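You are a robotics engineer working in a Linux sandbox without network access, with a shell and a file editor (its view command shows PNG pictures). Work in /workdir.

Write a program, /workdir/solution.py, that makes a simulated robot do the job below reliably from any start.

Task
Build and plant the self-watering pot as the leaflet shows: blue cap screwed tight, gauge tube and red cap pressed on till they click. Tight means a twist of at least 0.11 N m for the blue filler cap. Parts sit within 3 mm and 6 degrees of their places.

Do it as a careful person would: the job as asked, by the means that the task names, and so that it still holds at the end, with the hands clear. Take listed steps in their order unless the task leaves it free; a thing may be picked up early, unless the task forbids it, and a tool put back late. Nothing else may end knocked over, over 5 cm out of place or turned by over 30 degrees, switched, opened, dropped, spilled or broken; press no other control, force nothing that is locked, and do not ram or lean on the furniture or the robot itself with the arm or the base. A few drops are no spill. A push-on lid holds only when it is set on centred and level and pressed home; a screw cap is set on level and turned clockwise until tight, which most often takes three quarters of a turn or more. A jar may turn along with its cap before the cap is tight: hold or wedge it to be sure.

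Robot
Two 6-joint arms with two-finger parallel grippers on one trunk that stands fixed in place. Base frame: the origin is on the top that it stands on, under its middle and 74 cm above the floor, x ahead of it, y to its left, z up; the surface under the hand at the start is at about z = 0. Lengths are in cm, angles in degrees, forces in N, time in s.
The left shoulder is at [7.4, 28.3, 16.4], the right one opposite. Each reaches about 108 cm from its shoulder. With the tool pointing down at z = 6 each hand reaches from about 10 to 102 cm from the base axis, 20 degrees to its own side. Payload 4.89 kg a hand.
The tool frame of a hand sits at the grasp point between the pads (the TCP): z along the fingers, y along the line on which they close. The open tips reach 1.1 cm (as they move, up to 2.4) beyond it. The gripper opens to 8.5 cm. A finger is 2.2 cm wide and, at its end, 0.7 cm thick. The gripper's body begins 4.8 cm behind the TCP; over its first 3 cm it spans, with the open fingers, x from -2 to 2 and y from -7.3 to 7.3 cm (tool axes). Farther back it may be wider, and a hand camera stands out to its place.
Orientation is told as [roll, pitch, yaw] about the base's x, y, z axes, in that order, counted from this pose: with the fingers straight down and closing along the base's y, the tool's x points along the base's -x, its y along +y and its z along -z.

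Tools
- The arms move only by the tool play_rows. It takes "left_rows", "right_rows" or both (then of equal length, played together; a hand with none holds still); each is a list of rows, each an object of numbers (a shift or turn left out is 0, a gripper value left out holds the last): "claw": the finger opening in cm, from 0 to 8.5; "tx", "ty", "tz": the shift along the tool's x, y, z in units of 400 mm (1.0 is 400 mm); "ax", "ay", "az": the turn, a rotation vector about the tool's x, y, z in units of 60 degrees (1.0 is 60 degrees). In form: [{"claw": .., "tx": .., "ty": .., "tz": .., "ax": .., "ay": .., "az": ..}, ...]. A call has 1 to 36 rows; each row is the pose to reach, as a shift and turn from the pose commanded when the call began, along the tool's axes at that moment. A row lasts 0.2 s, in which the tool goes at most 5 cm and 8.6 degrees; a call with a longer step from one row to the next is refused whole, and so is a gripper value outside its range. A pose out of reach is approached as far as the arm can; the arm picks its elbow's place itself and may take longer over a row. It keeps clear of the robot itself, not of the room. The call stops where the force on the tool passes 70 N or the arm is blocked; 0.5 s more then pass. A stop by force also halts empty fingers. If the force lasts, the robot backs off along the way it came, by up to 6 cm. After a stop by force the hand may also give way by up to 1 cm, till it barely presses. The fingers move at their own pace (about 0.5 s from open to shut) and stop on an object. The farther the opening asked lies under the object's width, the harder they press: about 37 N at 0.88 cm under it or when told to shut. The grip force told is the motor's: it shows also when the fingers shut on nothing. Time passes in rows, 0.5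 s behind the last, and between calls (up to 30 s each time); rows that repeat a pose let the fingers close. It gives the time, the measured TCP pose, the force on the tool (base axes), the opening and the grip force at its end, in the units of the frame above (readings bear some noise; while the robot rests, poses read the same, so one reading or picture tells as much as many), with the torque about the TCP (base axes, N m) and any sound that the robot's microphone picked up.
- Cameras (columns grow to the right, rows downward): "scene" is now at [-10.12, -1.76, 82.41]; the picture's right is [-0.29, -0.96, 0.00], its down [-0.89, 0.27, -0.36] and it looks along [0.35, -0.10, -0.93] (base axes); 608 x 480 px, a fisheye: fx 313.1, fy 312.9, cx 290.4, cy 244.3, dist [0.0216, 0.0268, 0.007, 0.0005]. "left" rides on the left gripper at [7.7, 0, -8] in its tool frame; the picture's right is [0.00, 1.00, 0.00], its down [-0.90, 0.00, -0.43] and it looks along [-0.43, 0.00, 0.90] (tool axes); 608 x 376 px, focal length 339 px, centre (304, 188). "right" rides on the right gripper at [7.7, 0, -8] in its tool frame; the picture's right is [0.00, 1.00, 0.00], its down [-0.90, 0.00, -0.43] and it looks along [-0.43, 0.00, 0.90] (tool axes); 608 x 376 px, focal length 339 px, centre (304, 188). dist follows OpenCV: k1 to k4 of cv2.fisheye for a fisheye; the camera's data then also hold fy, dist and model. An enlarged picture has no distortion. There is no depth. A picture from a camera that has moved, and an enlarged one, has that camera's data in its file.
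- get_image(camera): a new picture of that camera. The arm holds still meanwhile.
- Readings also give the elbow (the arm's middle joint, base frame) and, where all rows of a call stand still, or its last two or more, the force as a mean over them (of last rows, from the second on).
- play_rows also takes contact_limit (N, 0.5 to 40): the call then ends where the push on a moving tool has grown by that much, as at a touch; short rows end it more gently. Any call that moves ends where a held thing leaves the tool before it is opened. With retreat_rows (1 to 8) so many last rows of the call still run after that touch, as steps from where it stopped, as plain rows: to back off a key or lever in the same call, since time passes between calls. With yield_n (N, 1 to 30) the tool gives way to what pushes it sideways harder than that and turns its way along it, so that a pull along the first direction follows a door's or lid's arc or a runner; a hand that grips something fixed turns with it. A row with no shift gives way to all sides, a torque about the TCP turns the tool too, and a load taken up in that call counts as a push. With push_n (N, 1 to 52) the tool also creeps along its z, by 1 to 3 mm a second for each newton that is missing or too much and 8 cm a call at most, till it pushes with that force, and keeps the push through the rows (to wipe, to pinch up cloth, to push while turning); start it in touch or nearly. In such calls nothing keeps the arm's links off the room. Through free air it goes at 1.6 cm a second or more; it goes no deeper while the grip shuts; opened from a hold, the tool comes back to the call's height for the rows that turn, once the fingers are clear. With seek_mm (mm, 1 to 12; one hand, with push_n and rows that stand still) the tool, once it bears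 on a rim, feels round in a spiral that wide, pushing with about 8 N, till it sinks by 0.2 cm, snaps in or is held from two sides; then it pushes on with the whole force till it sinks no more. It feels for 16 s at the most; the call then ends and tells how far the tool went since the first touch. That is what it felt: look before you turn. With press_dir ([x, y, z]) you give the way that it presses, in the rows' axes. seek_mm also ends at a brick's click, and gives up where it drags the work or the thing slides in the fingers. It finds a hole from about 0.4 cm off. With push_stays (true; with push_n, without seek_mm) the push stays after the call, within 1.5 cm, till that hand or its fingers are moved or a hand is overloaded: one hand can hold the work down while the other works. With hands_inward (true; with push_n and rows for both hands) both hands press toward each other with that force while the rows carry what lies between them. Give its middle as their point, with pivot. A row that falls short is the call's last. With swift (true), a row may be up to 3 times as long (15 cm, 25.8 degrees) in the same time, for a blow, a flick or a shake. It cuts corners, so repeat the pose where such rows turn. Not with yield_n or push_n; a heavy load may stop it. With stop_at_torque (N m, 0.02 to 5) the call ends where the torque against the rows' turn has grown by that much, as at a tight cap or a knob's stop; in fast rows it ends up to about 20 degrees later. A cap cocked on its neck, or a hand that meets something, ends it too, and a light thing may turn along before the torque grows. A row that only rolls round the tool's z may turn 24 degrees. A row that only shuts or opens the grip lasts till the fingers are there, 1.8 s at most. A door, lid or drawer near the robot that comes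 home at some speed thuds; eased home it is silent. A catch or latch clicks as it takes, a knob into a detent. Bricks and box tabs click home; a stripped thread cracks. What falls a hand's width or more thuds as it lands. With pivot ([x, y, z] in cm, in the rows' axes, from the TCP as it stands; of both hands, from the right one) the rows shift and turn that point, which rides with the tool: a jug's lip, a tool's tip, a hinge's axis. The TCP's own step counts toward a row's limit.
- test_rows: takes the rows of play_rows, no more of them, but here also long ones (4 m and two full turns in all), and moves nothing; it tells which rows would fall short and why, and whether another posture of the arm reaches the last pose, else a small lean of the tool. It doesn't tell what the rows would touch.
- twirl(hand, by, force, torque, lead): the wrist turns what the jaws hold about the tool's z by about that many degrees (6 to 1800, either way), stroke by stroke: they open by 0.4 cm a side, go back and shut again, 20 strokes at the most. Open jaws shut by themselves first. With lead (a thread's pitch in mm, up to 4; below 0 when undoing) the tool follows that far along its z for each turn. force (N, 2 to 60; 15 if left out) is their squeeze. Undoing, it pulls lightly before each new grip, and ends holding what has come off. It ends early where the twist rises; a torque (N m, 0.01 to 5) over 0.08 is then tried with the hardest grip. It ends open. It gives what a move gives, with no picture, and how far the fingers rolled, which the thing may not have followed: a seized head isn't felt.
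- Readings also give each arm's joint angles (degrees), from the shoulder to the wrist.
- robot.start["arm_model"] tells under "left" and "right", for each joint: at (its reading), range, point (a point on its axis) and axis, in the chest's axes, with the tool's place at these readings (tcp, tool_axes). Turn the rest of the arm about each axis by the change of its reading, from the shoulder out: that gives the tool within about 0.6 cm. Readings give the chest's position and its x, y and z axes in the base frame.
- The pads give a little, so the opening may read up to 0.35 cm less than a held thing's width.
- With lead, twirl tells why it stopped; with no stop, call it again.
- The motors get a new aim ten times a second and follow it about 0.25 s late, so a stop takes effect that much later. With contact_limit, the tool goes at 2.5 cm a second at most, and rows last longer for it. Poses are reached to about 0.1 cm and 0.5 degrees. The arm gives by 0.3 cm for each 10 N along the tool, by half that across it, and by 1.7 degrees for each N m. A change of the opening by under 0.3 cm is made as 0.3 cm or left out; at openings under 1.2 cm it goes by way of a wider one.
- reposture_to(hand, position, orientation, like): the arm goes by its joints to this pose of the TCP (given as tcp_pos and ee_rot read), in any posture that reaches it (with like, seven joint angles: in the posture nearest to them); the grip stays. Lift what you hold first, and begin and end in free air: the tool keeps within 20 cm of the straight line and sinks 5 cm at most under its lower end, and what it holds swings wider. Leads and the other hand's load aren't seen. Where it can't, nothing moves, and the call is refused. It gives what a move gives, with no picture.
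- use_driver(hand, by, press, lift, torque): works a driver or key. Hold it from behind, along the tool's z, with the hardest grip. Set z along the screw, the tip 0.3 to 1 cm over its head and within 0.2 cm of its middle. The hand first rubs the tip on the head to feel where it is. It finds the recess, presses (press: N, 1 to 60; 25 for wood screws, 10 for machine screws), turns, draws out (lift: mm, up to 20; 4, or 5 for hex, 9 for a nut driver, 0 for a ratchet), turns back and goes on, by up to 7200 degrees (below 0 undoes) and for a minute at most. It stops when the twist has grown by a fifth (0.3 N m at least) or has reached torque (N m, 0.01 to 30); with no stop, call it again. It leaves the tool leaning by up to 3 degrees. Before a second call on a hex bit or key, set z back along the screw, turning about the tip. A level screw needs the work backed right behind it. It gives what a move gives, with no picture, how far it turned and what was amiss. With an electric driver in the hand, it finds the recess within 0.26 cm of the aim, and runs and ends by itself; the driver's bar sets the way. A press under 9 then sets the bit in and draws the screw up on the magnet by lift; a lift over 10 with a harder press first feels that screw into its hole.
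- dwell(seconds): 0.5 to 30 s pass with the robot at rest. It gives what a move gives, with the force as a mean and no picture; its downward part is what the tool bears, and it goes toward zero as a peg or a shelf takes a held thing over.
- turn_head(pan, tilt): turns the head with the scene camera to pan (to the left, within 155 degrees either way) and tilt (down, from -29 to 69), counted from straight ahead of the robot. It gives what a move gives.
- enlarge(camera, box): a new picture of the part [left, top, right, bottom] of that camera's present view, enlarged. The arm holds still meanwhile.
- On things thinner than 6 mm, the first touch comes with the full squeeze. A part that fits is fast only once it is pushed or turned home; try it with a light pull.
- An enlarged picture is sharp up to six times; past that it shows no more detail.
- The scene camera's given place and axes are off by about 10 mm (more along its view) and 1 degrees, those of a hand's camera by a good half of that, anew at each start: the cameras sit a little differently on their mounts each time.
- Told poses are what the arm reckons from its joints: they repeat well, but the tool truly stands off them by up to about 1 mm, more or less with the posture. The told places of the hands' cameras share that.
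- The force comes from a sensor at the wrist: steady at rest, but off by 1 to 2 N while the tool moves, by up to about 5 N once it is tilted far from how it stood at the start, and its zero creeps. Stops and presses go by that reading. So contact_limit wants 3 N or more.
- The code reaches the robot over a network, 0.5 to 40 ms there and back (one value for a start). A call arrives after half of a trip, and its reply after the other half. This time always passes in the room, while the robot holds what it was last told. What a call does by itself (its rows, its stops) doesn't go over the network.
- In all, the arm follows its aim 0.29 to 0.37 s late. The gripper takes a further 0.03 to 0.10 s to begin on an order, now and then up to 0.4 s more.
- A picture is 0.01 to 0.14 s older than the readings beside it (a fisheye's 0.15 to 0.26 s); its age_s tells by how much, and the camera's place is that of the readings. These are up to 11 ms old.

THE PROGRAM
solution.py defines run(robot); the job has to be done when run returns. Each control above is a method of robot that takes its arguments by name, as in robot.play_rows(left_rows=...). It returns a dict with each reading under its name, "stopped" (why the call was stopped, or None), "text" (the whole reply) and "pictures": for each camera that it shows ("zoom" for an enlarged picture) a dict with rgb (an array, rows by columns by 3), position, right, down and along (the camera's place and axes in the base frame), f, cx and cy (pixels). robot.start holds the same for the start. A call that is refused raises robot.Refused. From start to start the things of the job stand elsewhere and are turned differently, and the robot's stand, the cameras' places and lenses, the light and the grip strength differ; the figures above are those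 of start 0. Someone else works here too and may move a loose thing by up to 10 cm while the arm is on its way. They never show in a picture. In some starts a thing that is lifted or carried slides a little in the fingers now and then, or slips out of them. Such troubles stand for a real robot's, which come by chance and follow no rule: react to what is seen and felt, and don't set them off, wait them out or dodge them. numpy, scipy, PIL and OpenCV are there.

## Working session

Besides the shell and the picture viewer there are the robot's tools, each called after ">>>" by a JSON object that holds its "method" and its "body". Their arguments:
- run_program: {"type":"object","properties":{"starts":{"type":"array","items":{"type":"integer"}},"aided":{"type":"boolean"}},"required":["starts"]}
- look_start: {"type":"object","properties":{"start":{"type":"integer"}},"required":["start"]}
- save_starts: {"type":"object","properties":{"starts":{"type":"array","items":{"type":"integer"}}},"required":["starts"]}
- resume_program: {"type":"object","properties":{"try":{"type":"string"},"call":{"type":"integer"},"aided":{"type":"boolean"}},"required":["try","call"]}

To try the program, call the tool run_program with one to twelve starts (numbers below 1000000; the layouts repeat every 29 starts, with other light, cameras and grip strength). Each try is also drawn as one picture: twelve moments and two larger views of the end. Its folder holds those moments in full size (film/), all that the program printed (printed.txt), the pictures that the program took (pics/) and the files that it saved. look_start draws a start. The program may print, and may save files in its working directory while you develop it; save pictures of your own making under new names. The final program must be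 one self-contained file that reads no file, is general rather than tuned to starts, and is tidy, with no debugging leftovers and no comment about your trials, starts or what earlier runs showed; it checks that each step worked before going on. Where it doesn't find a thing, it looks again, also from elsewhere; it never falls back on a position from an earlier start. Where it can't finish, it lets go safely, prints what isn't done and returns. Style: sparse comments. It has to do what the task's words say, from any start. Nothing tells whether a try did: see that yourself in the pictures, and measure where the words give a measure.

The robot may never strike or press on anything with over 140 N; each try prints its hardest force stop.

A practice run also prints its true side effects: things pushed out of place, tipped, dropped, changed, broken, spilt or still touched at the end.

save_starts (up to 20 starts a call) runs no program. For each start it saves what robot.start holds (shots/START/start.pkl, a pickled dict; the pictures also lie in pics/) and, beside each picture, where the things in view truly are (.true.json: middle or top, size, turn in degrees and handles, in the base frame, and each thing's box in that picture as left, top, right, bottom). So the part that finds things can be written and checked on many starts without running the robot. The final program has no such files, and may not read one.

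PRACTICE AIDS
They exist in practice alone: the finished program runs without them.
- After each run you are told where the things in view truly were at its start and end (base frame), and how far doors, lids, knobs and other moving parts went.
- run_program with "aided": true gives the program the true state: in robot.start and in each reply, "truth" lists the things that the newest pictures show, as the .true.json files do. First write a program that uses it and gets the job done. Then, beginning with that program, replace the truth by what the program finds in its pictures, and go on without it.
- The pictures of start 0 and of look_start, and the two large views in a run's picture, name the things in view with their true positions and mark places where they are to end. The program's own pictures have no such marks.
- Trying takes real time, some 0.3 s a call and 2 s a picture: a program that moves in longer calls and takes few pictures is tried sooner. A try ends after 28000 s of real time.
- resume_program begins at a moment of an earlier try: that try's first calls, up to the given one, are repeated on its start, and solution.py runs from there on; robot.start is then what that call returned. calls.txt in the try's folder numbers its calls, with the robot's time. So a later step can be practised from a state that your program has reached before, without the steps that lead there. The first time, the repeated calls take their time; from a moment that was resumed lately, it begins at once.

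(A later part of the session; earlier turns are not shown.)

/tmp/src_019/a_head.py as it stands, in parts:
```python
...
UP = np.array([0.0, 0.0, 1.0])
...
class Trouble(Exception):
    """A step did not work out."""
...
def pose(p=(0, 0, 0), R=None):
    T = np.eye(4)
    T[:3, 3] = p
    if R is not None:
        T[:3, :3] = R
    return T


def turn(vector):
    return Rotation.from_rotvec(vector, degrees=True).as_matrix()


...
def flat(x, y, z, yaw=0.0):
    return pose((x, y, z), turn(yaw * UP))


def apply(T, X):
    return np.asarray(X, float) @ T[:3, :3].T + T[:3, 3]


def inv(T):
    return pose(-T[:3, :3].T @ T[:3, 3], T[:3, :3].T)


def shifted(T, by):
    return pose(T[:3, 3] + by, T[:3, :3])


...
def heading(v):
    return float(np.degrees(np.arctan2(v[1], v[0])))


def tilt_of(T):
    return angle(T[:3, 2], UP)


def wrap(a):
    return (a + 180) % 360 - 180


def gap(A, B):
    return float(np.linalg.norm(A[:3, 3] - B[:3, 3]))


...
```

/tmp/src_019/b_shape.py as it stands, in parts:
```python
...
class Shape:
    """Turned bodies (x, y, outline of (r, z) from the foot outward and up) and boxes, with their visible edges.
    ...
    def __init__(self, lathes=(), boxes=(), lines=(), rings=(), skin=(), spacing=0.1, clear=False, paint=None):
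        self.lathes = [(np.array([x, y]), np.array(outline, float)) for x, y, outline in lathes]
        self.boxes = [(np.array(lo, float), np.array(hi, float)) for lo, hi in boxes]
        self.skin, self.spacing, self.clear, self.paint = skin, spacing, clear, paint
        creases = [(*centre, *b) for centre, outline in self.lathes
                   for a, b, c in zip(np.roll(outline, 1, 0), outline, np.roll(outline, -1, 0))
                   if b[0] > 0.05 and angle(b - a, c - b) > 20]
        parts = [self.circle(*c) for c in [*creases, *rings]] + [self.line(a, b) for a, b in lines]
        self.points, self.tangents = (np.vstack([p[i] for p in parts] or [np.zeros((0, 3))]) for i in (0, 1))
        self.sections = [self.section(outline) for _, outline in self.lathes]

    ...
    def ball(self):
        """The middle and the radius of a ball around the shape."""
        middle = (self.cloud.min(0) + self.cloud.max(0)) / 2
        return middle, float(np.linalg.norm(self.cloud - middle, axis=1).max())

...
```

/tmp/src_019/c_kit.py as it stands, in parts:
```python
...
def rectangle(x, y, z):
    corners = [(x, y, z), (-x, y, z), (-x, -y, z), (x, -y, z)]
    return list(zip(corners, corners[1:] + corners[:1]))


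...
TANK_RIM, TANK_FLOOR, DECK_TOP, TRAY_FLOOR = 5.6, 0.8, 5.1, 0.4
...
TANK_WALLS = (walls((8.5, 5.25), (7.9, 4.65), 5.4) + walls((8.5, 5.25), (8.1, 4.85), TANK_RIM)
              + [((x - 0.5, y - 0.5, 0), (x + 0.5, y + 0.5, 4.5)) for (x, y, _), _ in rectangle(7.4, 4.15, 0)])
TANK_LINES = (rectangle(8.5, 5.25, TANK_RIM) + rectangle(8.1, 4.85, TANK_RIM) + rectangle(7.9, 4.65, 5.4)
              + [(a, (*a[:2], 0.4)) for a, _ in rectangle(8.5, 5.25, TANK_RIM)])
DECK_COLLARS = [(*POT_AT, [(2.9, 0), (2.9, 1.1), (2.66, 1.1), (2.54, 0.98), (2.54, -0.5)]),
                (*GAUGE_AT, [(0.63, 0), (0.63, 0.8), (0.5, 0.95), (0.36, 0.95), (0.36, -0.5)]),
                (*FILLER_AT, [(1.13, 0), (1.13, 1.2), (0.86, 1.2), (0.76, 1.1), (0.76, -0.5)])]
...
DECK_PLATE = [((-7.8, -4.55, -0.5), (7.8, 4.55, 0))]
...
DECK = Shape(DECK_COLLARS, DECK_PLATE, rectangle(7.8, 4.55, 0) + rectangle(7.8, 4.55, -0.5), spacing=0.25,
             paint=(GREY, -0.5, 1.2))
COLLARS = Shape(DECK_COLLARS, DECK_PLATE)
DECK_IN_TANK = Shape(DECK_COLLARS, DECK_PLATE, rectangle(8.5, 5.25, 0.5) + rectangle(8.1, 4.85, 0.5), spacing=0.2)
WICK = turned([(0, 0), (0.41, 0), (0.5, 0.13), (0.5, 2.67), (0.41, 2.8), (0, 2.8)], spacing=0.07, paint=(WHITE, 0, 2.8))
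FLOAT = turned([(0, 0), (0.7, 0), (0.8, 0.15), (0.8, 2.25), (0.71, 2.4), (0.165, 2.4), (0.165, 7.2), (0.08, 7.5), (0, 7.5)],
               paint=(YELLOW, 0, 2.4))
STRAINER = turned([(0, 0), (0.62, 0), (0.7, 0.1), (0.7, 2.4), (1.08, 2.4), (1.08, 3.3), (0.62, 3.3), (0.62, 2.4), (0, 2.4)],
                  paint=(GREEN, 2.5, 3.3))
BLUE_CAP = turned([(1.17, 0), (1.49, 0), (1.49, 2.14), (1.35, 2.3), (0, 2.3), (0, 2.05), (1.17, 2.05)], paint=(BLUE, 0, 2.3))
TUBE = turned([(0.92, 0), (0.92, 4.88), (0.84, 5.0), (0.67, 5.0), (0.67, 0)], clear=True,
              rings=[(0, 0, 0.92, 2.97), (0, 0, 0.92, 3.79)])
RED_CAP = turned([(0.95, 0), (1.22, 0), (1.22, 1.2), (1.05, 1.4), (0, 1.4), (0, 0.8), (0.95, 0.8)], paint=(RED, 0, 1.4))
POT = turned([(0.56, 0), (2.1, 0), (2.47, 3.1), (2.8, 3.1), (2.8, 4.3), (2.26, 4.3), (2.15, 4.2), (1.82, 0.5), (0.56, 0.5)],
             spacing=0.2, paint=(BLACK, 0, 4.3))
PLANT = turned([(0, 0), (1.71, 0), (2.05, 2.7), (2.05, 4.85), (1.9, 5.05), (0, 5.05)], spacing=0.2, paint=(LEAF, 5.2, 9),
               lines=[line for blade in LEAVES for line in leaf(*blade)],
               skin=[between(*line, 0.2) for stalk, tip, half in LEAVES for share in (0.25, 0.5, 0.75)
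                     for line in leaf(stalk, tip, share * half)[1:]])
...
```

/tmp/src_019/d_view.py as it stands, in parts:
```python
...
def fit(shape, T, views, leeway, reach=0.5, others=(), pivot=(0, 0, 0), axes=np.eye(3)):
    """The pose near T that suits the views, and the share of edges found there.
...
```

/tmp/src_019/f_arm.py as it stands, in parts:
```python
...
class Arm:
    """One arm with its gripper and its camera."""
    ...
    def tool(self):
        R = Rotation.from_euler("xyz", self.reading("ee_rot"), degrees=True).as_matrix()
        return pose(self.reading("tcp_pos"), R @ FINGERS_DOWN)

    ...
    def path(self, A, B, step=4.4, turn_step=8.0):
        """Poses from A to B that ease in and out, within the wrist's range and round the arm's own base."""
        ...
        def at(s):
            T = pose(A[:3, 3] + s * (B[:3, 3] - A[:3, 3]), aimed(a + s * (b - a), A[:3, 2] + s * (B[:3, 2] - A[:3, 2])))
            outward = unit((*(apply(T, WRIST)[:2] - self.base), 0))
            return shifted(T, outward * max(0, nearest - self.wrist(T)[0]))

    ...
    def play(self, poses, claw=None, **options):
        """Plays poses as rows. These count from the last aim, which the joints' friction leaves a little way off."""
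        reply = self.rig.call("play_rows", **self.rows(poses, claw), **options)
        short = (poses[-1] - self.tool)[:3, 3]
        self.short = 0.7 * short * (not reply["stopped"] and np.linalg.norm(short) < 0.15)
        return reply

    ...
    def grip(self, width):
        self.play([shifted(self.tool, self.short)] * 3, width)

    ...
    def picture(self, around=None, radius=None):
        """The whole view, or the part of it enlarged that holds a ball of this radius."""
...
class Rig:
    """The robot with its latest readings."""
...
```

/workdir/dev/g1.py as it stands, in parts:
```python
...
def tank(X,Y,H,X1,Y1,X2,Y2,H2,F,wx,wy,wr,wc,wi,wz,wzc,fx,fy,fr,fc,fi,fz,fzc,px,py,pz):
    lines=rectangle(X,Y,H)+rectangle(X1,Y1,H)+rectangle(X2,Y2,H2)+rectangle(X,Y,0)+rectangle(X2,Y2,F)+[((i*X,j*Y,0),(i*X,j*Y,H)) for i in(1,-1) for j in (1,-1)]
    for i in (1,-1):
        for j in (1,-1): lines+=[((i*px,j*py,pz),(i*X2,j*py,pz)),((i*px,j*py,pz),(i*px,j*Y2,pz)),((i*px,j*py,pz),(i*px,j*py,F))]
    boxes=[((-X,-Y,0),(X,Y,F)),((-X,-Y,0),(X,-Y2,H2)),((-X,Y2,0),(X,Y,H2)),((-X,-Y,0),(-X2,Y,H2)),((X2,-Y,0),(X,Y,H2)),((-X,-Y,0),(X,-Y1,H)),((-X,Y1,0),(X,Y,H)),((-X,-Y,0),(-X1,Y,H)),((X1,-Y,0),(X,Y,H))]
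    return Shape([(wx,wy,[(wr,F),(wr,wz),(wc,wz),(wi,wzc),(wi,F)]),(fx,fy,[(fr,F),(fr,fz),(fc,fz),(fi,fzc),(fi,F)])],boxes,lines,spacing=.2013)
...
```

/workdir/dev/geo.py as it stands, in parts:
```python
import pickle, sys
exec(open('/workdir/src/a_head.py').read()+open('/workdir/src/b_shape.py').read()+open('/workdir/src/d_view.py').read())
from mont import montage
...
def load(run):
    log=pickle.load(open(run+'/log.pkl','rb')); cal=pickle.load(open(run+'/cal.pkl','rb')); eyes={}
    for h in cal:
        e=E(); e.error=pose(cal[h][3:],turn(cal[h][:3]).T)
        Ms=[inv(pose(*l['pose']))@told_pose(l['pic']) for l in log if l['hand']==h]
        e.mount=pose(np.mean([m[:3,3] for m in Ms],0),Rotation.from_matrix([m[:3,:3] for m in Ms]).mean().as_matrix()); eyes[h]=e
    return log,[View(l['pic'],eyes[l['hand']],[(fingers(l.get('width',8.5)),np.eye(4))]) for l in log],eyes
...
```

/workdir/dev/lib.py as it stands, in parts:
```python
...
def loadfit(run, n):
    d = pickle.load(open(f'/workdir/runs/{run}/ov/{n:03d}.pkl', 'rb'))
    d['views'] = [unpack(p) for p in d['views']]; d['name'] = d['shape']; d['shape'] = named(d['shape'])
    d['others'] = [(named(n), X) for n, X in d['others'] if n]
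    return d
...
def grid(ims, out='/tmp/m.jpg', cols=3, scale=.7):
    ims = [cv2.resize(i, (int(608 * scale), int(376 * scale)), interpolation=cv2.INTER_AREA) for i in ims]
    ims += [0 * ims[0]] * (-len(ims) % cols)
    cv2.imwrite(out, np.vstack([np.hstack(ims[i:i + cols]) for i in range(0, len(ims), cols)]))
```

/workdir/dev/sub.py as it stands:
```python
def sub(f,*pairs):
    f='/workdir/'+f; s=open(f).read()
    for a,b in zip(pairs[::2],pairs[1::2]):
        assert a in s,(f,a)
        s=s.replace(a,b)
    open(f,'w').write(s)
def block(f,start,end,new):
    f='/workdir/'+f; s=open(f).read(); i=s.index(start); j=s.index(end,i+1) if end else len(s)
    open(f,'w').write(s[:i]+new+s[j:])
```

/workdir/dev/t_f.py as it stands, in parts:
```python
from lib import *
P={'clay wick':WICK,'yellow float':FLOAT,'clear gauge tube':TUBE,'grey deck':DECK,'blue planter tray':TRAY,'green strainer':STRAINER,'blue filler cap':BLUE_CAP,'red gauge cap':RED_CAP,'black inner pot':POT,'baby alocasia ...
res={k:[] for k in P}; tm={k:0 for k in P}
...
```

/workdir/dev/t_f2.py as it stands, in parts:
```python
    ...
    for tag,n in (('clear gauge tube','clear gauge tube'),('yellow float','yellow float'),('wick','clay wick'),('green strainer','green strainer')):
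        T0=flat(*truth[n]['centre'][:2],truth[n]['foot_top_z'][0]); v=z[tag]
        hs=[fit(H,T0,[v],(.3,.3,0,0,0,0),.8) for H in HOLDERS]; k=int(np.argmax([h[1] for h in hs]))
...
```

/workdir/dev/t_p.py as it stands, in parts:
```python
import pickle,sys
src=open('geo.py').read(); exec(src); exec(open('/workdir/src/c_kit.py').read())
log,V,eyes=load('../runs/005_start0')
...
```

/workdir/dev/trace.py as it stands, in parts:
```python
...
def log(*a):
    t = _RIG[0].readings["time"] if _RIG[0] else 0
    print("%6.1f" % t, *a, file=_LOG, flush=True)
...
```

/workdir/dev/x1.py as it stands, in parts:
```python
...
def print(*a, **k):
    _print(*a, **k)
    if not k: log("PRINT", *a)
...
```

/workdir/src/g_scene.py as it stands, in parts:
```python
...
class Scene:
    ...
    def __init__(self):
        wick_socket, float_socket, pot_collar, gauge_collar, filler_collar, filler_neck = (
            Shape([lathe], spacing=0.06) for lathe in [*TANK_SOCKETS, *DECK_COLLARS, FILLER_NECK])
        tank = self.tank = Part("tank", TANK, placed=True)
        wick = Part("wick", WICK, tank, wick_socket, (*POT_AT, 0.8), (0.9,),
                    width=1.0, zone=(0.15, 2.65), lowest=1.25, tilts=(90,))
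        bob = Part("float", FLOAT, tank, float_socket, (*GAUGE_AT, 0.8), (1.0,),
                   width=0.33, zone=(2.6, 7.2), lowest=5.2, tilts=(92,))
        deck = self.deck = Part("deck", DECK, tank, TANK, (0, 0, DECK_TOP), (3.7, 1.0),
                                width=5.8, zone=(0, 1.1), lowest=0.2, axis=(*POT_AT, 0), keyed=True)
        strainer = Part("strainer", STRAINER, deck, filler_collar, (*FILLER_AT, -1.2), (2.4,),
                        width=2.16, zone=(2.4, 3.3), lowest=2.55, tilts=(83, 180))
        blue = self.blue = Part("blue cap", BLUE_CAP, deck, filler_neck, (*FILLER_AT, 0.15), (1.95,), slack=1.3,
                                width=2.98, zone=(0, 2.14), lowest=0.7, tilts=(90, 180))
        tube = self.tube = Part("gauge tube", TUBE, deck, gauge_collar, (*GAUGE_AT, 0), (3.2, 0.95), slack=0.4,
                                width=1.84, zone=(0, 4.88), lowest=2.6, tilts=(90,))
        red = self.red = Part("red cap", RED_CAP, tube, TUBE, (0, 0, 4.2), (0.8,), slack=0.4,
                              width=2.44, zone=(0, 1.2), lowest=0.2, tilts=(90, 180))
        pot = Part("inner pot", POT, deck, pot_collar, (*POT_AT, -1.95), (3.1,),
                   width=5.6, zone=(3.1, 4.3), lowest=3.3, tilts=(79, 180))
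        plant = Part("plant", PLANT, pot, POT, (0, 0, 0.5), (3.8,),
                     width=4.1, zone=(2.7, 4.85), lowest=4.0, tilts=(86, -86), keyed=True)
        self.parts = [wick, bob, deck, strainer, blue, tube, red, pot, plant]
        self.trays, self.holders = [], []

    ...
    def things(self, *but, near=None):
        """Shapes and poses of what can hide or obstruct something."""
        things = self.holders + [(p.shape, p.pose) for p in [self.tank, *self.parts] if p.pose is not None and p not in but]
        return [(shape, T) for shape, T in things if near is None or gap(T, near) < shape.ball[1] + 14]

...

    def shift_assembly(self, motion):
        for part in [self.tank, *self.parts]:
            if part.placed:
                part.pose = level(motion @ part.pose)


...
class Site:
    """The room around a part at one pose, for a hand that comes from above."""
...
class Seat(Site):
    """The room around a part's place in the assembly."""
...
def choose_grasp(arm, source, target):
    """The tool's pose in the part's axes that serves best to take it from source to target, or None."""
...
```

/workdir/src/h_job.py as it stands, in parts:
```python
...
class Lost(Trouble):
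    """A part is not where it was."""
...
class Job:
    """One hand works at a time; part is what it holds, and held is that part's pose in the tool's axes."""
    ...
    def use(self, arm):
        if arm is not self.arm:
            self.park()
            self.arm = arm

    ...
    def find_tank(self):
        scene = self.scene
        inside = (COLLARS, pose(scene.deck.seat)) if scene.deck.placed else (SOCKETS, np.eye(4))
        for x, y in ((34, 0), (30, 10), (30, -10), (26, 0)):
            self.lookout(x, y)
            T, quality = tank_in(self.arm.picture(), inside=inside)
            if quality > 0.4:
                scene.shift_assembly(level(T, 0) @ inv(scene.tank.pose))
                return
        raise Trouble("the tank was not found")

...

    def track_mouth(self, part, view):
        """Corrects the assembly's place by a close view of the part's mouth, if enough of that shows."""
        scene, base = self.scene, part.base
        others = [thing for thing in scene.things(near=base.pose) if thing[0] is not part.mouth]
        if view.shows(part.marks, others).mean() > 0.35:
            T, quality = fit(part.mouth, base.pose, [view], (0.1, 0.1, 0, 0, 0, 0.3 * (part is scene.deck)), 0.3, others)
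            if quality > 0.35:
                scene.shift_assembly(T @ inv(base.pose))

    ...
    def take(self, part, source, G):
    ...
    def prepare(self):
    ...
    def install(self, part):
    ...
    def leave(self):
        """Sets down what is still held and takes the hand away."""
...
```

```bash
cd /workdir && awk '/== blue/,/== inner/' runs/019_start15/log.txt | grep -v "check_hold\|grip " | cut -c1-175; python3 - <<'E'
exec(open('/workdir/dev/lib.py').read())
ims=[]
for run,n in (('019_start10',156),('019_start14',168),('019_start15',109),('019_start15',112),('019_start15',126),('019_start14',174)):
    ims.append(cv2.imread(f'/workdir/runs/{run}/ov/{n:03d}.jpg'))
grid(ims)
E
```

```text
 237.3 == blue cap
 237.3 grasp blue cap right Seat 0>0 lean 0 yaw 45 twist 6 room 1.00 G [0.   0.   3.07] 2.5s
 244.3 #91 refit BLUE_CAP q0.72 p0.48 n261 at [25.87 -8.42 -0.  ] d [-0.03  0.14  0.  ] r [0. 0. 0.] t0
 252.5   r play_rows {'contact_limit': 5} tcp [25.85 -8.37  3.09] F [-0.2 -0.1 -0.6] M [ 0.02 -0.04  0.01] w 5.4 
 252.5 #92 refit BLUE_CAP q0.78 p0.38 n259 at [25.88 -8.44 -0.  ] d [ 0.01 -0.01  0.  ] r [0. 0. 0.] t0
 261.8 #94 track_assembly DECK_IN_TANK q0.65 p1.00 n734 at [38.69 -1.31  5.1 ] d [-0.01  0.01  0.  ] r [0.  0.  0.3] t0
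 261.8 #96 track_mouth M4 q0.66 p1.00 n226 at [38.72 -1.26  5.1 ] d [0.03 0.06 0.  ] r [0. 0. 0.] t0
 269.3   r play_rows {'contact_limit': 4} tcp [37.83  4.25  8.94] F [-0.1  0.2  0.3] M [0.   0.05 0.03] w 2.96 stopped in row 19 (right hand): the force on the tool changed by
 269.3 rest blue cap 0.64
 273.2 #99 track_assembly DECK_IN_TANK q0.69 p1.00 n734 at [38.69 -1.28  5.1 ] d [-0.03 -0.02  0.  ] r [0. 0. 0.] t0
 273.2 #100 inspect BLUE_CAP q0.70 p0.59 n262 at [37.78  4.27  5.83] d [0.03 0.06 0.58] r [-0.1  0.6  0. ] t1
 273.2 #101 inspect BLUE_CAP q0.72 p0.57 n261 at [37.79  4.23  5.87] d [ 0.05  0.02 -0.18] r [-0.5 -0.  -0. ] t1
 299.0   r twirl {'hand': 'right', 'by': 360, 'force': 15, 'torque': 0.06, 'lead': 2.0} tcp [37.81  4.2   8.79] F [-0.3  0.4 -0.7] M [-0.05 -0.04  0.02] w 4.44  fingers rolled
 325.1   r twirl {'hand': 'right', 'by': 360, 'force': 15, 'torque': 0.06, 'lead': 2.0} tcp [37.79  4.18  8.52] F [-0.5  0.  -1.1] M [ 0.   -0.09  0.03] w 4.44  fingers rolled
 351.6   r twirl {'hand': 'right', 'by': 360, 'force': 15, 'torque': 0.06, 'lead': 2.0} tcp [37.76  4.14  8.39] F [-0.1 -0.1 -0.9] M [-0.01  0.    0.03] w 4.44  fingers rolled
 370.4   r twirl {'hand': 'right', 'by': 360, 'force': 15, 'torque': 0.06, 'lead': 2.0} tcp [37.71  4.22  8.35] F [-0.9 -0.5 -1.3] M [ 0.06 -0.14  0.02] w 4.44 the twist at th
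 374.9   r play_rows {'push_n': 12} tcp [37.73  4.24  8.35] F [-3.4 -3.7 13.8] M [0.03 0.05 0.07] w 2.92 
 376.7   r play_rows {'push_n': 12} tcp [37.8   4.28  8.36] F [-1.8  0.5 10.5] M [-0.01  0.02  0.14] w 2.92 
 378.6   r play_rows {'push_n': 12} tcp [37.82  4.3   8.36] F [-2.1  0.1 10.3] M [0.17 0.01 0.19] w 2.92 
 380.4   r play_rows {'push_n': 12} tcp [37.83  4.31  8.35] F [-3.9 -3.7 13.7] M [-0.02  0.01  0.26] w 2.92 
 385.9 #102 track_assembly DECK_IN_TANK q0.64 p1.00 n584 at [38.61 -1.18  5.1 ] d [-0.08  0.1   0.  ] r [ 0.   0.  -0.3] t0
 385.9 #103 inspect BLUE_CAP q0.67 p0.60 n261 at [37.76  4.28  5.34] d [ 0.07 -0.03  0.09] r [-0.3 -0.1 -0. ] t0
 385.9 #104 inspect BLUE_CAP q0.68 p0.58 n261 at [37.76  4.26  5.39] d [ 0.07 -0.05 -0.66] r [-0.2 -0.1 -0. ] t0
 385.9 == gauge tube
 392.0 grasp gauge tube left Seat 0>0 lean 0 yaw -15 twist -7 room 1.00 G [0.   0.   5.04] 0.3s
 396.1 #105 refit TUBE q0.69 p1.00 n414 at [28.08 25.47  0.4 ] d [ 0.03 -0.05  0.  ] r [0. 0. 0.] t0
 405.0   l play_rows {'contact_limit': 5} tcp [28.1  25.53  5.48] F [-0.5  0.2  1.1] M [-0.02 -0.06  0.  ] w 4.24 
 405.0 #106 refit TUBE q0.66 p1.00 n403 at [28.07 25.48  0.4 ] d [-0.01  0.    0.  ] r [0. 0. 0.] t0
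 414.9 #108 track_assembly DECK_IN_TANK q0.64 p1.00 n483 at [38.51 -1.1   5.1 ] d [-0.1   0.08  0.  ] r [ 0.   0.  -0.1] t0
 414.9 #110 track_mouth M5 q0.40 p1.00 n168 at [38.48 -1.15  5.1 ] d [-0.03 -0.05  0.  ] r [0. 0. 0.] t0
 416.5 #112 track_mouth M5 q0.32 p1.00 n177 at [38.41 -1.12  5.1 ] d [-0.06  0.03  0.  ] r [0. 0. 0.] t0
 417.9 #114 track_mouth M5 q0.32 p1.00 n174 at [38.41 -1.12  5.1 ] d [-0.07  0.03  0.  ] r [0. 0. 0.] t0
 419.3 #116 track_mouth M5 q0.28 p1.00 n197 at [38.44 -1.12  5.1 ] d [-0.04  0.03  0.  ] r [0. 0. 0.] t0
 426.2   l play_rows {'contact_limit': 4} tcp [35.1  -0.89 11.37] F [-0.2 -0.3  1.1] M [ 0.04  0.   -0.02] w 1.76 
 428.4   l play_rows {'contact_limit': 4} tcp [35.13 -0.9  10.91] F [-0.1  0.1  1.5] M [-0.01 -0.01 -0.02] w 1.76 stopped in row 8 (left hand): the force on the tool changed b
 430.1   l play_rows {'contact_limit': 9} tcp [35.13 -0.9  10.91] F [-0.1  0.   1.7] M [-0.03  0.   -0.01] w 1.76 stopped in row 6 (left hand): the force on the tool changed b
 433.9   l play_rows {'push_n': 9, 'seek_mm': 2.5, 'press_dir': [-0.0034906514152237334, 0.008726482333333374, 0.9999558309539396]} tcp [35.19 -0.99 10.22] F [-0.5  0.1  3.1] 
 433.9 rest gauge tube 0.23
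 436.9   l play_rows {'contact_limit': 24} tcp [35.24 -1.06 10.1 ] F [0.5 0.1 2.8] M [-0.05  0.03 -0.02] w 1.76 stopped in row 12 (left hand): the force on the tool changed by
 440.8 #118 track_assembly DECK_IN_TANK q0.78 p1.00 n553 at [38.68 -1.41  5.1 ] d [ 0.2  -0.26  0.  ] r [ 0.   0.  -0.1] t0
 440.8 #119 inspect TUBE q0.70 p1.00 n430 at [35.16 -1.02  5.25] d [-0.09  0.08  0.15] r [-0.2 -0.1 -0. ] t0
 440.8 #120 inspect TUBE q0.70 p1.00 n430 at [35.15 -1.01  5.29] d [-0.1   0.1  -0.61] r [-0.3 -0.2 -0. ] t0
 440.8 == red cap
 446.8 grasp red cap right Seat 0>0 lean 0 yaw -0 twist 5 room 0.60 G [0.   0.   2.61] 1.6s
 453.4 #121 refit RED_CAP q0.83 p0.48 n201 at [ 31.16 -30.84   0.4 ] d [0.06 0.05 0.  ] r [0. 0. 0.] t0
 461.5   r play_rows {'contact_limit': 5} tcp [ 31.17 -30.82   3.02] F [-0.6 -0.5 -1.1] M [ 0.06 -0.09  0.03] w 4.88 
 461.5 #122 refit RED_CAP q0.83 p0.35 n201 at [ 31.17 -30.84   0.4 ] d [ 0.02 -0.01  0.  ] r [0. 0. 0.] t0
 473.2 #124 track_assembly DECK_IN_TANK q0.64 p1.00 n708 at [38.29 -1.47  5.1 ] d [-0.38 -0.06  0.  ] r [0.  0.  0.1] t0
 473.2 #126 track_mouth TUBE q0.41 p1.00 n399 at [35.13 -1.16  5.1 ] d [0.26 0.01 0.  ] r [0. 0. 0.] t0
 478.4   r play_rows {'contact_limit': 4} tcp [35.2  -1.16 12.64] F [ 0.  -0.2 -0.2] M [0.01 0.   0.01] w 2.4 stopped in row 8 (right hand): the force on the tool changed by a
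 480.2   r play_rows {'contact_limit': 9} tcp [35.23 -1.14 12.59] F [-0.2 -0.5 -1.1] M [ 0.06 -0.04  0.02] w 2.4 stopped in row 6 (right hand): the force on the tool changed b
 483.9   r play_rows {'push_n': 9, 'seek_mm': 2.5, 'press_dir': [0.0017453283658983086, -0.008726522207103675, 0.9999604000354537]} tcp [35.23 -1.05 11.85] F [-0.9  0.3 -0.3] 
 483.9 rest red cap 0.03
 486.8   r play_rows {'contact_limit': 24} tcp [35.23 -1.   11.79] F [-0.3  0.3 -0.7] M [ 0.03 -0.1   0.02] w 2.4 stopped in row 12 (right hand): the force on the tool changed
 490.6 #129 track_assembly DECK_IN_TANK q0.63 p1.00 n734 at [38.33 -1.41  5.1 ] d [-0.22  0.05  0.  ] r [0.  0.  0.1] t0
 490.6 #130 inspect RED_CAP q0.76 p0.63 n201 at [35.19 -1.05  9.44] d [0.29 0.07 0.14] r [-0.3  0.1  0. ] t0
 490.6 #131 inspect RED_CAP q0.75 p0.58 n201 at [35.19 -1.08  9.52] d [ 0.29  0.03 -0.58] r [-0.2  0.  -0. ] t0
 490.6 == inner pot
```

View /tmp/m.jpg

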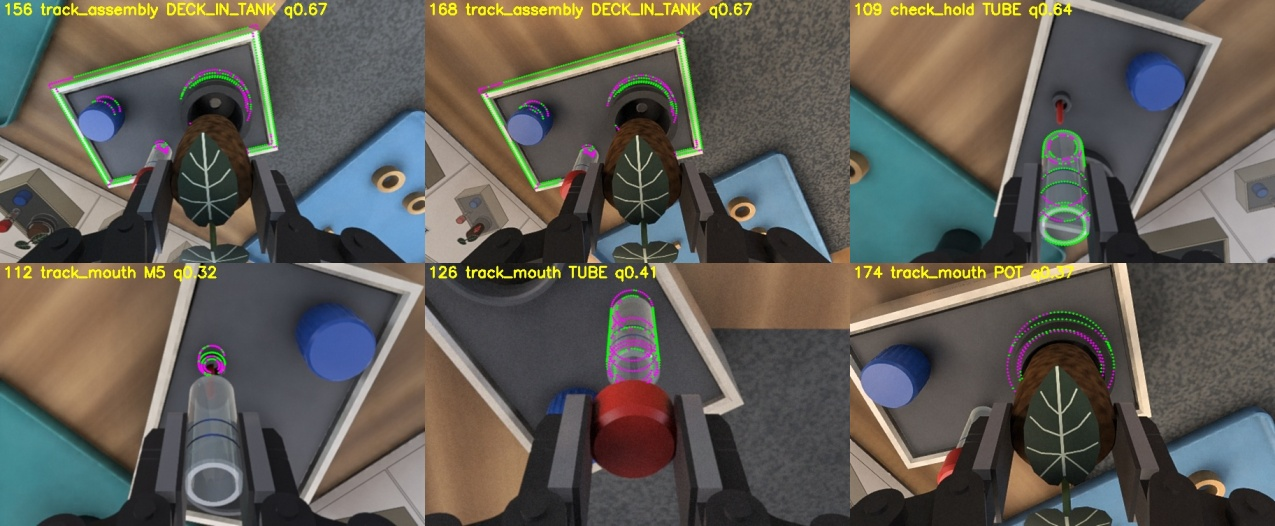

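```bash
cd /workdir && cat > dev/t_a.py <<'E'
exec(open('/workdir/dev/lib.py').read())
import time,re
def composite(T, others):
    B=inv(T); lathes=[(*c,o) for c,o in [(l[:2],np.array(l[2],float)) for l in DECK_COLLARS]]
    for s,X in others:
        if s in (STRAINER,BLUE_CAP,RED_CAP,POT,PLANT) and np.abs(apply(B,X[:3,3])[:2]).max()<8 and abs(apply(B,X[:3,3])[1])<4:
            p=apply(B,X[:3,3]); lathes+=[(*p[:2],o+(0,p[2])) for c,o in s.lathes]
    sh=lambda P:[(np.subtract(a,(0,0,DECK_TOP)),np.subtract(b,(0,0,DECK_TOP))) for a,b in P]
    return Shape(lathes,DECK_PLATE+sh(TANK_WALLS),sh(TANK_LINES)+rectangle(7.8,4.55,0),spacing=.25)
rg=np.random.default_rng(0); E={k:[] for k in 'abcd'}
for run in sys.argv[1:]:
    L=[l for l in open(f'/workdir/runs/{run}/log.txt') if 'track_assembly DECK' in l]
    ds=[loadfit(run,int(l.split()[1][1:])) for l in L]
    ref=np.median([d['T2'][:3,3] for d in ds],0); yaw=np.median([wrap(heading(d['T2'][:3,0])-heading(ds[0]['T2'][:3,0])) for d in ds])+heading(ds[0]['T2'][:3,0])
    R=flat(*ref,yaw); out=[]
    for d in ds:
        t=time.time(); M=R@inv(d['T']); others=[(s,M@X) for s,X in d['others']]
        C=composite(R,others); oth=[(s,X) for s,X in others if s in(TUBE,FLOAT)]
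        S=shifted(R,np.r_[rg.normal(size=2)*.25,0]); M=S@inv(R)
        a,qa=fit(DECK_IN_TANK,S,d['views'],(.4,.4,0,0,0,2),1.0,[(s,M@X) for s,X in others])
        b,qb=fit(C,S,d['views'],(.4,.4,0,0,0,2),1.0,[(s,M@X) for s,X in oth])
        E['a'].append(gap(a,R)); E['b'].append(gap(b,R)); out.append('%.2f/%.2f(%.2f)'%(gap(a,R),gap(b,R),qb))
    print(run,*out,'%.1fs'%(time.time()-t),flush=True)
for k in 'ab': print(k,np.percentile(E[k],[50,90,100]),(np.array(E[k])>.25).sum(),len(E[k]))
E
(python3 dev/t_a.py 019_start10 019_start14 019_start15 019_start11 019_start12 > /tmp/o1 &  python3 dev/t_a.py 019_start13 019_start16 019_start18 019_start20 019_start21 > /tmp/o2; wait); cat /tmp/o1 /tmp/o2
```

```text
019_start10 0.02/0.03(0.77) 0.04/0.05(0.80) 0.00/0.00(0.76) 0.03/0.03(0.76) 0.09/0.06(0.66) 0.06/0.07(0.67) 0.09/0.07(0.68) 0.02/0.03(0.73) 0.04/0.03(0.68) 0.03/0.03(0.70) 0.03/0.02(0.68) 0.39/0.04(0.68) 0.06/0.06(0.66) 0.6s
019_start14 0.01/0.01(0.77) 0.01/0.01(0.78) 0.05/0.06(0.75) 0.06/0.04(0.76) 0.09/0.04(0.71) 0.00/0.01(0.76) 0.01/0.02(0.82) 0.03/0.03(0.77) 0.02/0.02(0.72) 0.07/0.07(0.75) 0.06/0.08(0.73) 0.03/0.17(0.67) 0.04/0.02(0.62) 0.7s
019_start15 0.09/0.08(0.73) 0.10/0.08(0.74) 0.08/0.08(0.68) 0.09/0.09(0.71) 0.14/0.11(0.61) 0.12/0.12(0.72) 0.12/0.11(0.79) 0.35/0.07(0.70) 0.30/0.07(0.68) 0.27/0.13(0.68) 0.10/0.10(0.69) 0.31/0.07(0.68) 0.29/0.10(0.62) 0.7s
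019_start11 0.04/0.05(0.78) 0.05/0.04(0.80) 0.01/0.02(0.77) 0.03/0.02(0.81) 0.04/0.04(0.69) 0.03/0.02(0.73) 0.02/0.02(0.73) 0.05/0.05(0.72) 0.01/0.01(0.72) 0.08/0.09(0.69) 0.01/0.05(0.63) 0.42/0.05(0.71) 0.04/0.03(0.69) 0.7s
019_start12 0.00/0.02(0.68) 0.02/0.04(0.69) 0.40/0.41(0.55) 0.07/0.07(0.61) 0.03/0.05(0.67) 0.07/0.06(0.75) 0.09/0.08(0.77) 0.02/0.02(0.80) 0.03/0.02(0.75) 0.02/0.01(0.76) 0.02/0.01(0.78) 0.02/0.04(0.68) 0.04/0.05(0.70) 0.4s
a [0.04 0.28 0.42] 8 65
b [0.05 0.1  0.41] 1 65
019_start13 0.03/0.04(0.80) 0.02/0.04(0.80) 0.01/0.00(0.80) 0.04/0.03(0.73) 0.05/0.05(0.68) 0.13/0.12(0.71) 0.12/0.11(0.75) 0.02/0.01(0.79) 0.03/0.03(0.76) 0.01/0.02(0.80) 0.03/0.02(0.82) 0.04/0.04(0.70) 0.03/0.04(0.68) 0.5s
019_start16 0.06/0.06(0.75) 0.03/0.03(0.77) 0.02/0.01(0.72) 0.02/0.02(0.67) 0.06/0.04(0.72) 0.00/0.01(0.74) 0.01/0.02(0.75) 0.03/0.03(0.74) 0.03/0.02(0.71) 0.06/0.00(0.71) 0.15/0.11(0.71) 0.02/0.02(0.65) 0.03/0.02(0.66) 0.7s
019_start18 0.02/0.01(0.82) 0.01/0.01(0.83) 0.03/0.03(0.79) 0.04/0.04(0.80) 0.05/0.03(0.75) 0.06/0.05(0.81) 0.04/0.03(0.83) 0.02/0.03(0.79) 0.05/0.05(0.76) 0.04/0.04(0.75) 0.02/0.02(0.74) 0.42/0.02(0.72) 0.04/0.02(0.70) 0.6s
019_start20 0.01/0.00(0.87) 0.02/0.01(0.85) 0.00/0.01(0.87) 0.03/0.02(0.84) 0.05/0.04(0.75) 0.08/0.09(0.80) 0.08/0.08(0.85) 0.03/0.04(0.80) 0.02/0.02(0.79) 0.02/0.03(0.80) 0.04/0.04(0.76) 0.01/0.02(0.75) 0.02/0.04(0.69) 0.6s
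019_start21 0.02/0.02(0.75) 0.01/0.02(0.75) 0.02/0.03(0.74) 0.01/0.01(0.76) 0.05/0.04(0.66) 0.09/0.09(0.79) 0.07/0.09(0.80) 0.03/0.02(0.75) 0.04/0.03(0.73) 0.01/0.01(0.79) 0.00/0.01(0.79) 0.02/0.03(0.74) 0.02/0.01(0.68) 0.5s
a [0.03 0.07 0.42] 1 65
b [0.03 0.07 0.12] 0 65
```

```bash
cd /workdir && python3 - <<'E'
exec(open('/workdir/dev/sub.py').read())
sub('src/b_shape.py','self.skin, self.spacing, self.clear, self.paint = skin, spacing, clear, paint','self.lines, self.skin, self.spacing, self.clear, self.paint = lines, skin, spacing, clear, paint')
sub('src/c_kit.py','''DECK_IN_TANK = Shape(DECK_COLLARS, DECK_PLATE, rectangle(8.5, 5.25, 0.5) + rectangle(8.1, 4.85, 0.5), spacing=0.2)
''','')
sub('src/g_scene.py','''    def shift_assembly(self, motion):''','''    def assembly(self):
        """The tank and the opaque parts on it as one shape."""
        placed = [(part.shape, apply(inv(self.tank.pose), part.pose[:3, 3]))
                  for part in [self.tank, *self.parts] if part.placed and not part.shape.clear]
        return Shape([(*(centre + at[:2]), outline + (0, at[2])) for shape, at in placed for centre, outline in shape.lathes],
                     [at + box for shape, at in placed for box in shape.boxes],
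                     [at + line for shape, at in placed for line in shape.lines], spacing=0.25)

    def shift_assembly(self, motion):''')
block('src/h_job.py','        scene = self.scene\n        base, shape = (scene.deck','    def track_mouth','''        scene, tank = self.scene, self.scene.tank
        others = scene.things(tank, *(part for part in scene.parts if part.placed and not part.shape.clear), near=tank.pose)
        T, quality = fit(scene.assembly(), tank.pose, [self.arm.picture()], (0.4, 0.4, 0, 0, 0, 2), 1.0, others)
        if quality < 0.4:
            raise Lost(tank)
        scene.shift_assembly(T @ inv(tank.pose))

''')
E
cat > dev/x4.py <<'E'

# exercise by start number SPxxx: S=1 topple part P where it stands, S=2 drop part P on the way, S=3 wrong belief of the tank
_NO = int((re.findall(r"start(\d+)", _os.getcwd()) or [0])[-1]) or int(open("/workdir/dev/no.txt").read()) if _os.path.exists("/workdir/dev/no.txt") else int((re.findall(r"start(\d+)", _os.getcwd()) or [0])[-1])
_S, _P, _RG = _NO // 10000 % 10, _NO // 1000 % 10, np.random.default_rng(_NO)
_KEYS = ["wick", "float", "deck", "strainer", "blue filler", "gauge tube", "red gauge", "inner pot", "alocasia"]
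_TRUTH = {}
_call2 = Rig.call
def _c2(self, name, **k):
    o = _call2(self, name, **k)
    for t in o.get("truth") or []: _TRUTH[t["name"]] = t
    return o
Rig.call = _c2
def _truth(i): return next(("%s yaw %s tilt %s z %s" % (t["centre"], t["yaw"], t["tilt"], t["foot_top_z"]) for n, t in _TRUTH.items() if _KEYS[i] in n), "?")
_find = Job.find
def _f(self, part, *a, **k):
    try: _find(self, part, *a, **k)
    finally: log("FOUND", part.name, None if part.pose is None else (apply(part.pose, part.shape.ball[0]), round(tilt_of(part.pose))), "TRUE", _truth(self.scene.parts.index(part)))
Job.find = _f
_go = Arm.go; _DROP = dict(shape=None, n=0)
def _g2(self, goal, claw=None, **k):
    if self.load and self.load[0][0] is _DROP["shape"] and gap(goal, self.tool) > 1.5:
        _DROP["n"] -= 1
        if _DROP["n"] < 0 or gap(goal, self.tool) > 12:
            _DROP["shape"] = None; P = self.path(self.tool, goal, 1.0); w = self.width
            _go(self, P[_RG.integers(len(P))], **k); self.play([self.tool] * 3, w + .7); self.play([self.tool] * 5, max(0, w - 1.2))
            log("DROPPED at", self.tool[:3, 3]); raise Trouble("slipped")
    _go(self, goal, claw, **k)
Arm.go = _g2
def _topple(job, part):
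    arm = max(job.rig.arms, key=lambda a: a.side * part.pose[1, 3]); job.use(arm); old = part.pose
    src = Site(job.scene, part, part.pose); G = choose_grasp(arm, src, Seat(job.scene, part)); job.take(part, src, G)
    a = _RG.uniform(0, 6.28); d = np.array([np.cos(a), np.sin(a), 0]); T = arm.tool
    _go(arm, shifted(T, 1.5 * UP)); _go(arm, pose(T[:3, 3] + 1.5 * UP + d * _RG.uniform(2, 6), turn(np.cross(d, UP) * -_RG.uniform(20, 35)) @ T[:3, :3]))
    arm.grip(part.width + 2); job.part, arm.load, part.pose = None, [], old
    _go(arm, shifted(arm.tool, 12 * UP)); log("TOPPLED")
def run(robot):
    job = Job(robot); job.prepare(); sc = job.scene; log(_os.getcwd(), _NO)
    try:
        for i, part in enumerate(sc.parts[:_P + 1]):
            if i == _P:
                if _S == 1: _topple(job, part)
                if _S == 2: _DROP.update(shape=part.shape, n=_RG.choice([0, 1, 5, 5]))
                if _S == 3: sc.shift_assembly(sc.tank.pose @ flat(*_RG.uniform(-6, 6, 2), 0, _RG.uniform(-20, 20)) @ inv(sc.tank.pose))
            job.install(part)
        print("OK")
    except Trouble as t: print("FAILED", t)
    job.leave()
E
sed -i '/^_NO = /c\_NO = int((re.findall(r"start(\\d+)", _os.getcwd()) or [0])[-1])' dev/x4.py; sed -n 1,5p dev/x4.py; dev/build.sh dev/trace.py dev/x1.py dev/x4.py; cat runs/019_start10/printed.txt; head -5 runs/019_start10/calls.txt
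```

```text
# exercise by start number SPxxx: S=1 topple part P where it stands, S=2 drop part P on the way, S=3 wrong belief of the tank
_NO = int((re.findall(r"start(\d+)", _os.getcwd()) or [0])[-1])
_S, _P, _RG = _NO // 10000 % 10, _NO // 1000 % 10, np.random.default_rng(_NO)
_KEYS = ["wick", "float", "deck", "strainer", "blue filler", "gauge tube", "red gauge", "inner pot", "alocasia"]
1573 solution.py
The pot is built and planted.
1 1.3 s play_rows
2 2.8 s play_rows
3 5.7 s play_rows
4 8.2 s play_rows
5 8.2 s get_image
```

>>> {"method": "run_program", "body": {"starts": [13001], "aided": true}}

```text
start 13001: the program ran to its end; ended at 398 s after 304 calls; force stops 0; side effects: none; picture: runs/020_start13001/film.png
truly, at the start (base frame, cm): pot tank middle [32.0, 4.2, 2.8], turned -130.0 degrees; yellow float middle [28.0, 32.0, 4.2], turned -90.0 degrees; grey deck middle [41.1, 36.7, 2.1], turned 158.0 degrees; green strainer middle [30.3, -17.9, 2.1], turned -143.0 degrees; black inner pot middle [41.0, -21.0, 2.6], turned -90.0 degrees; baby alocasia middle [40.3, -31.0, 4.5], turned -90.0 degrees; blue filler cap middle [24.0, -45.2, 1.2], turned -54.0 degrees; clear gauge tube middle [28.0, 25.5, 2.9], turned -90.0 degrees; red gauge cap middle [33.0, -46.0, 0.7], turned 133.0 degrees; self-watering pot leaflet middle [60.5, 3.0, 13.3], turned -90.0 degrees; blue planter tray middle [35.0, 32.0, 0.8], turned -90.0 degrees; teal planter tray middle [35.0, -26.0, 0.8], turned -90.0 degrees
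truly, at the end (base frame, cm): pot tank middle [32.0, 4.2, 2.8], turned -130.0 degrees; clay wick middle [34.6, 7.3, 2.2], turned -160.0 degrees; yellow float middle [32.9, 0.9, 4.6], turned -151.0 degrees; grey deck middle [32.0, 4.3, 5.5], turned -130.0 degrees; green strainer middle [27.2, 1.6, 5.6], turned 139.0 degrees; black inner pot middle [41.0, -21.0, 2.6], turned -90.0 degrees; baby alocasia middle [40.3, -31.0, 4.5], turned -90.0 degrees; blue filler cap middle [24.0, -45.2, 1.2], turned -54.0 degrees; clear gauge tube middle [28.0, 25.5, 2.9], turned -90.0 degrees; red gauge cap middle [33.0, -46.0, 0.7], turned 133.0 degrees
strainer: the strainer is not where it was
strainer: the right hand did not get there (out of reach)
strainer: the right hand did not get there (out of reach)
OK
```

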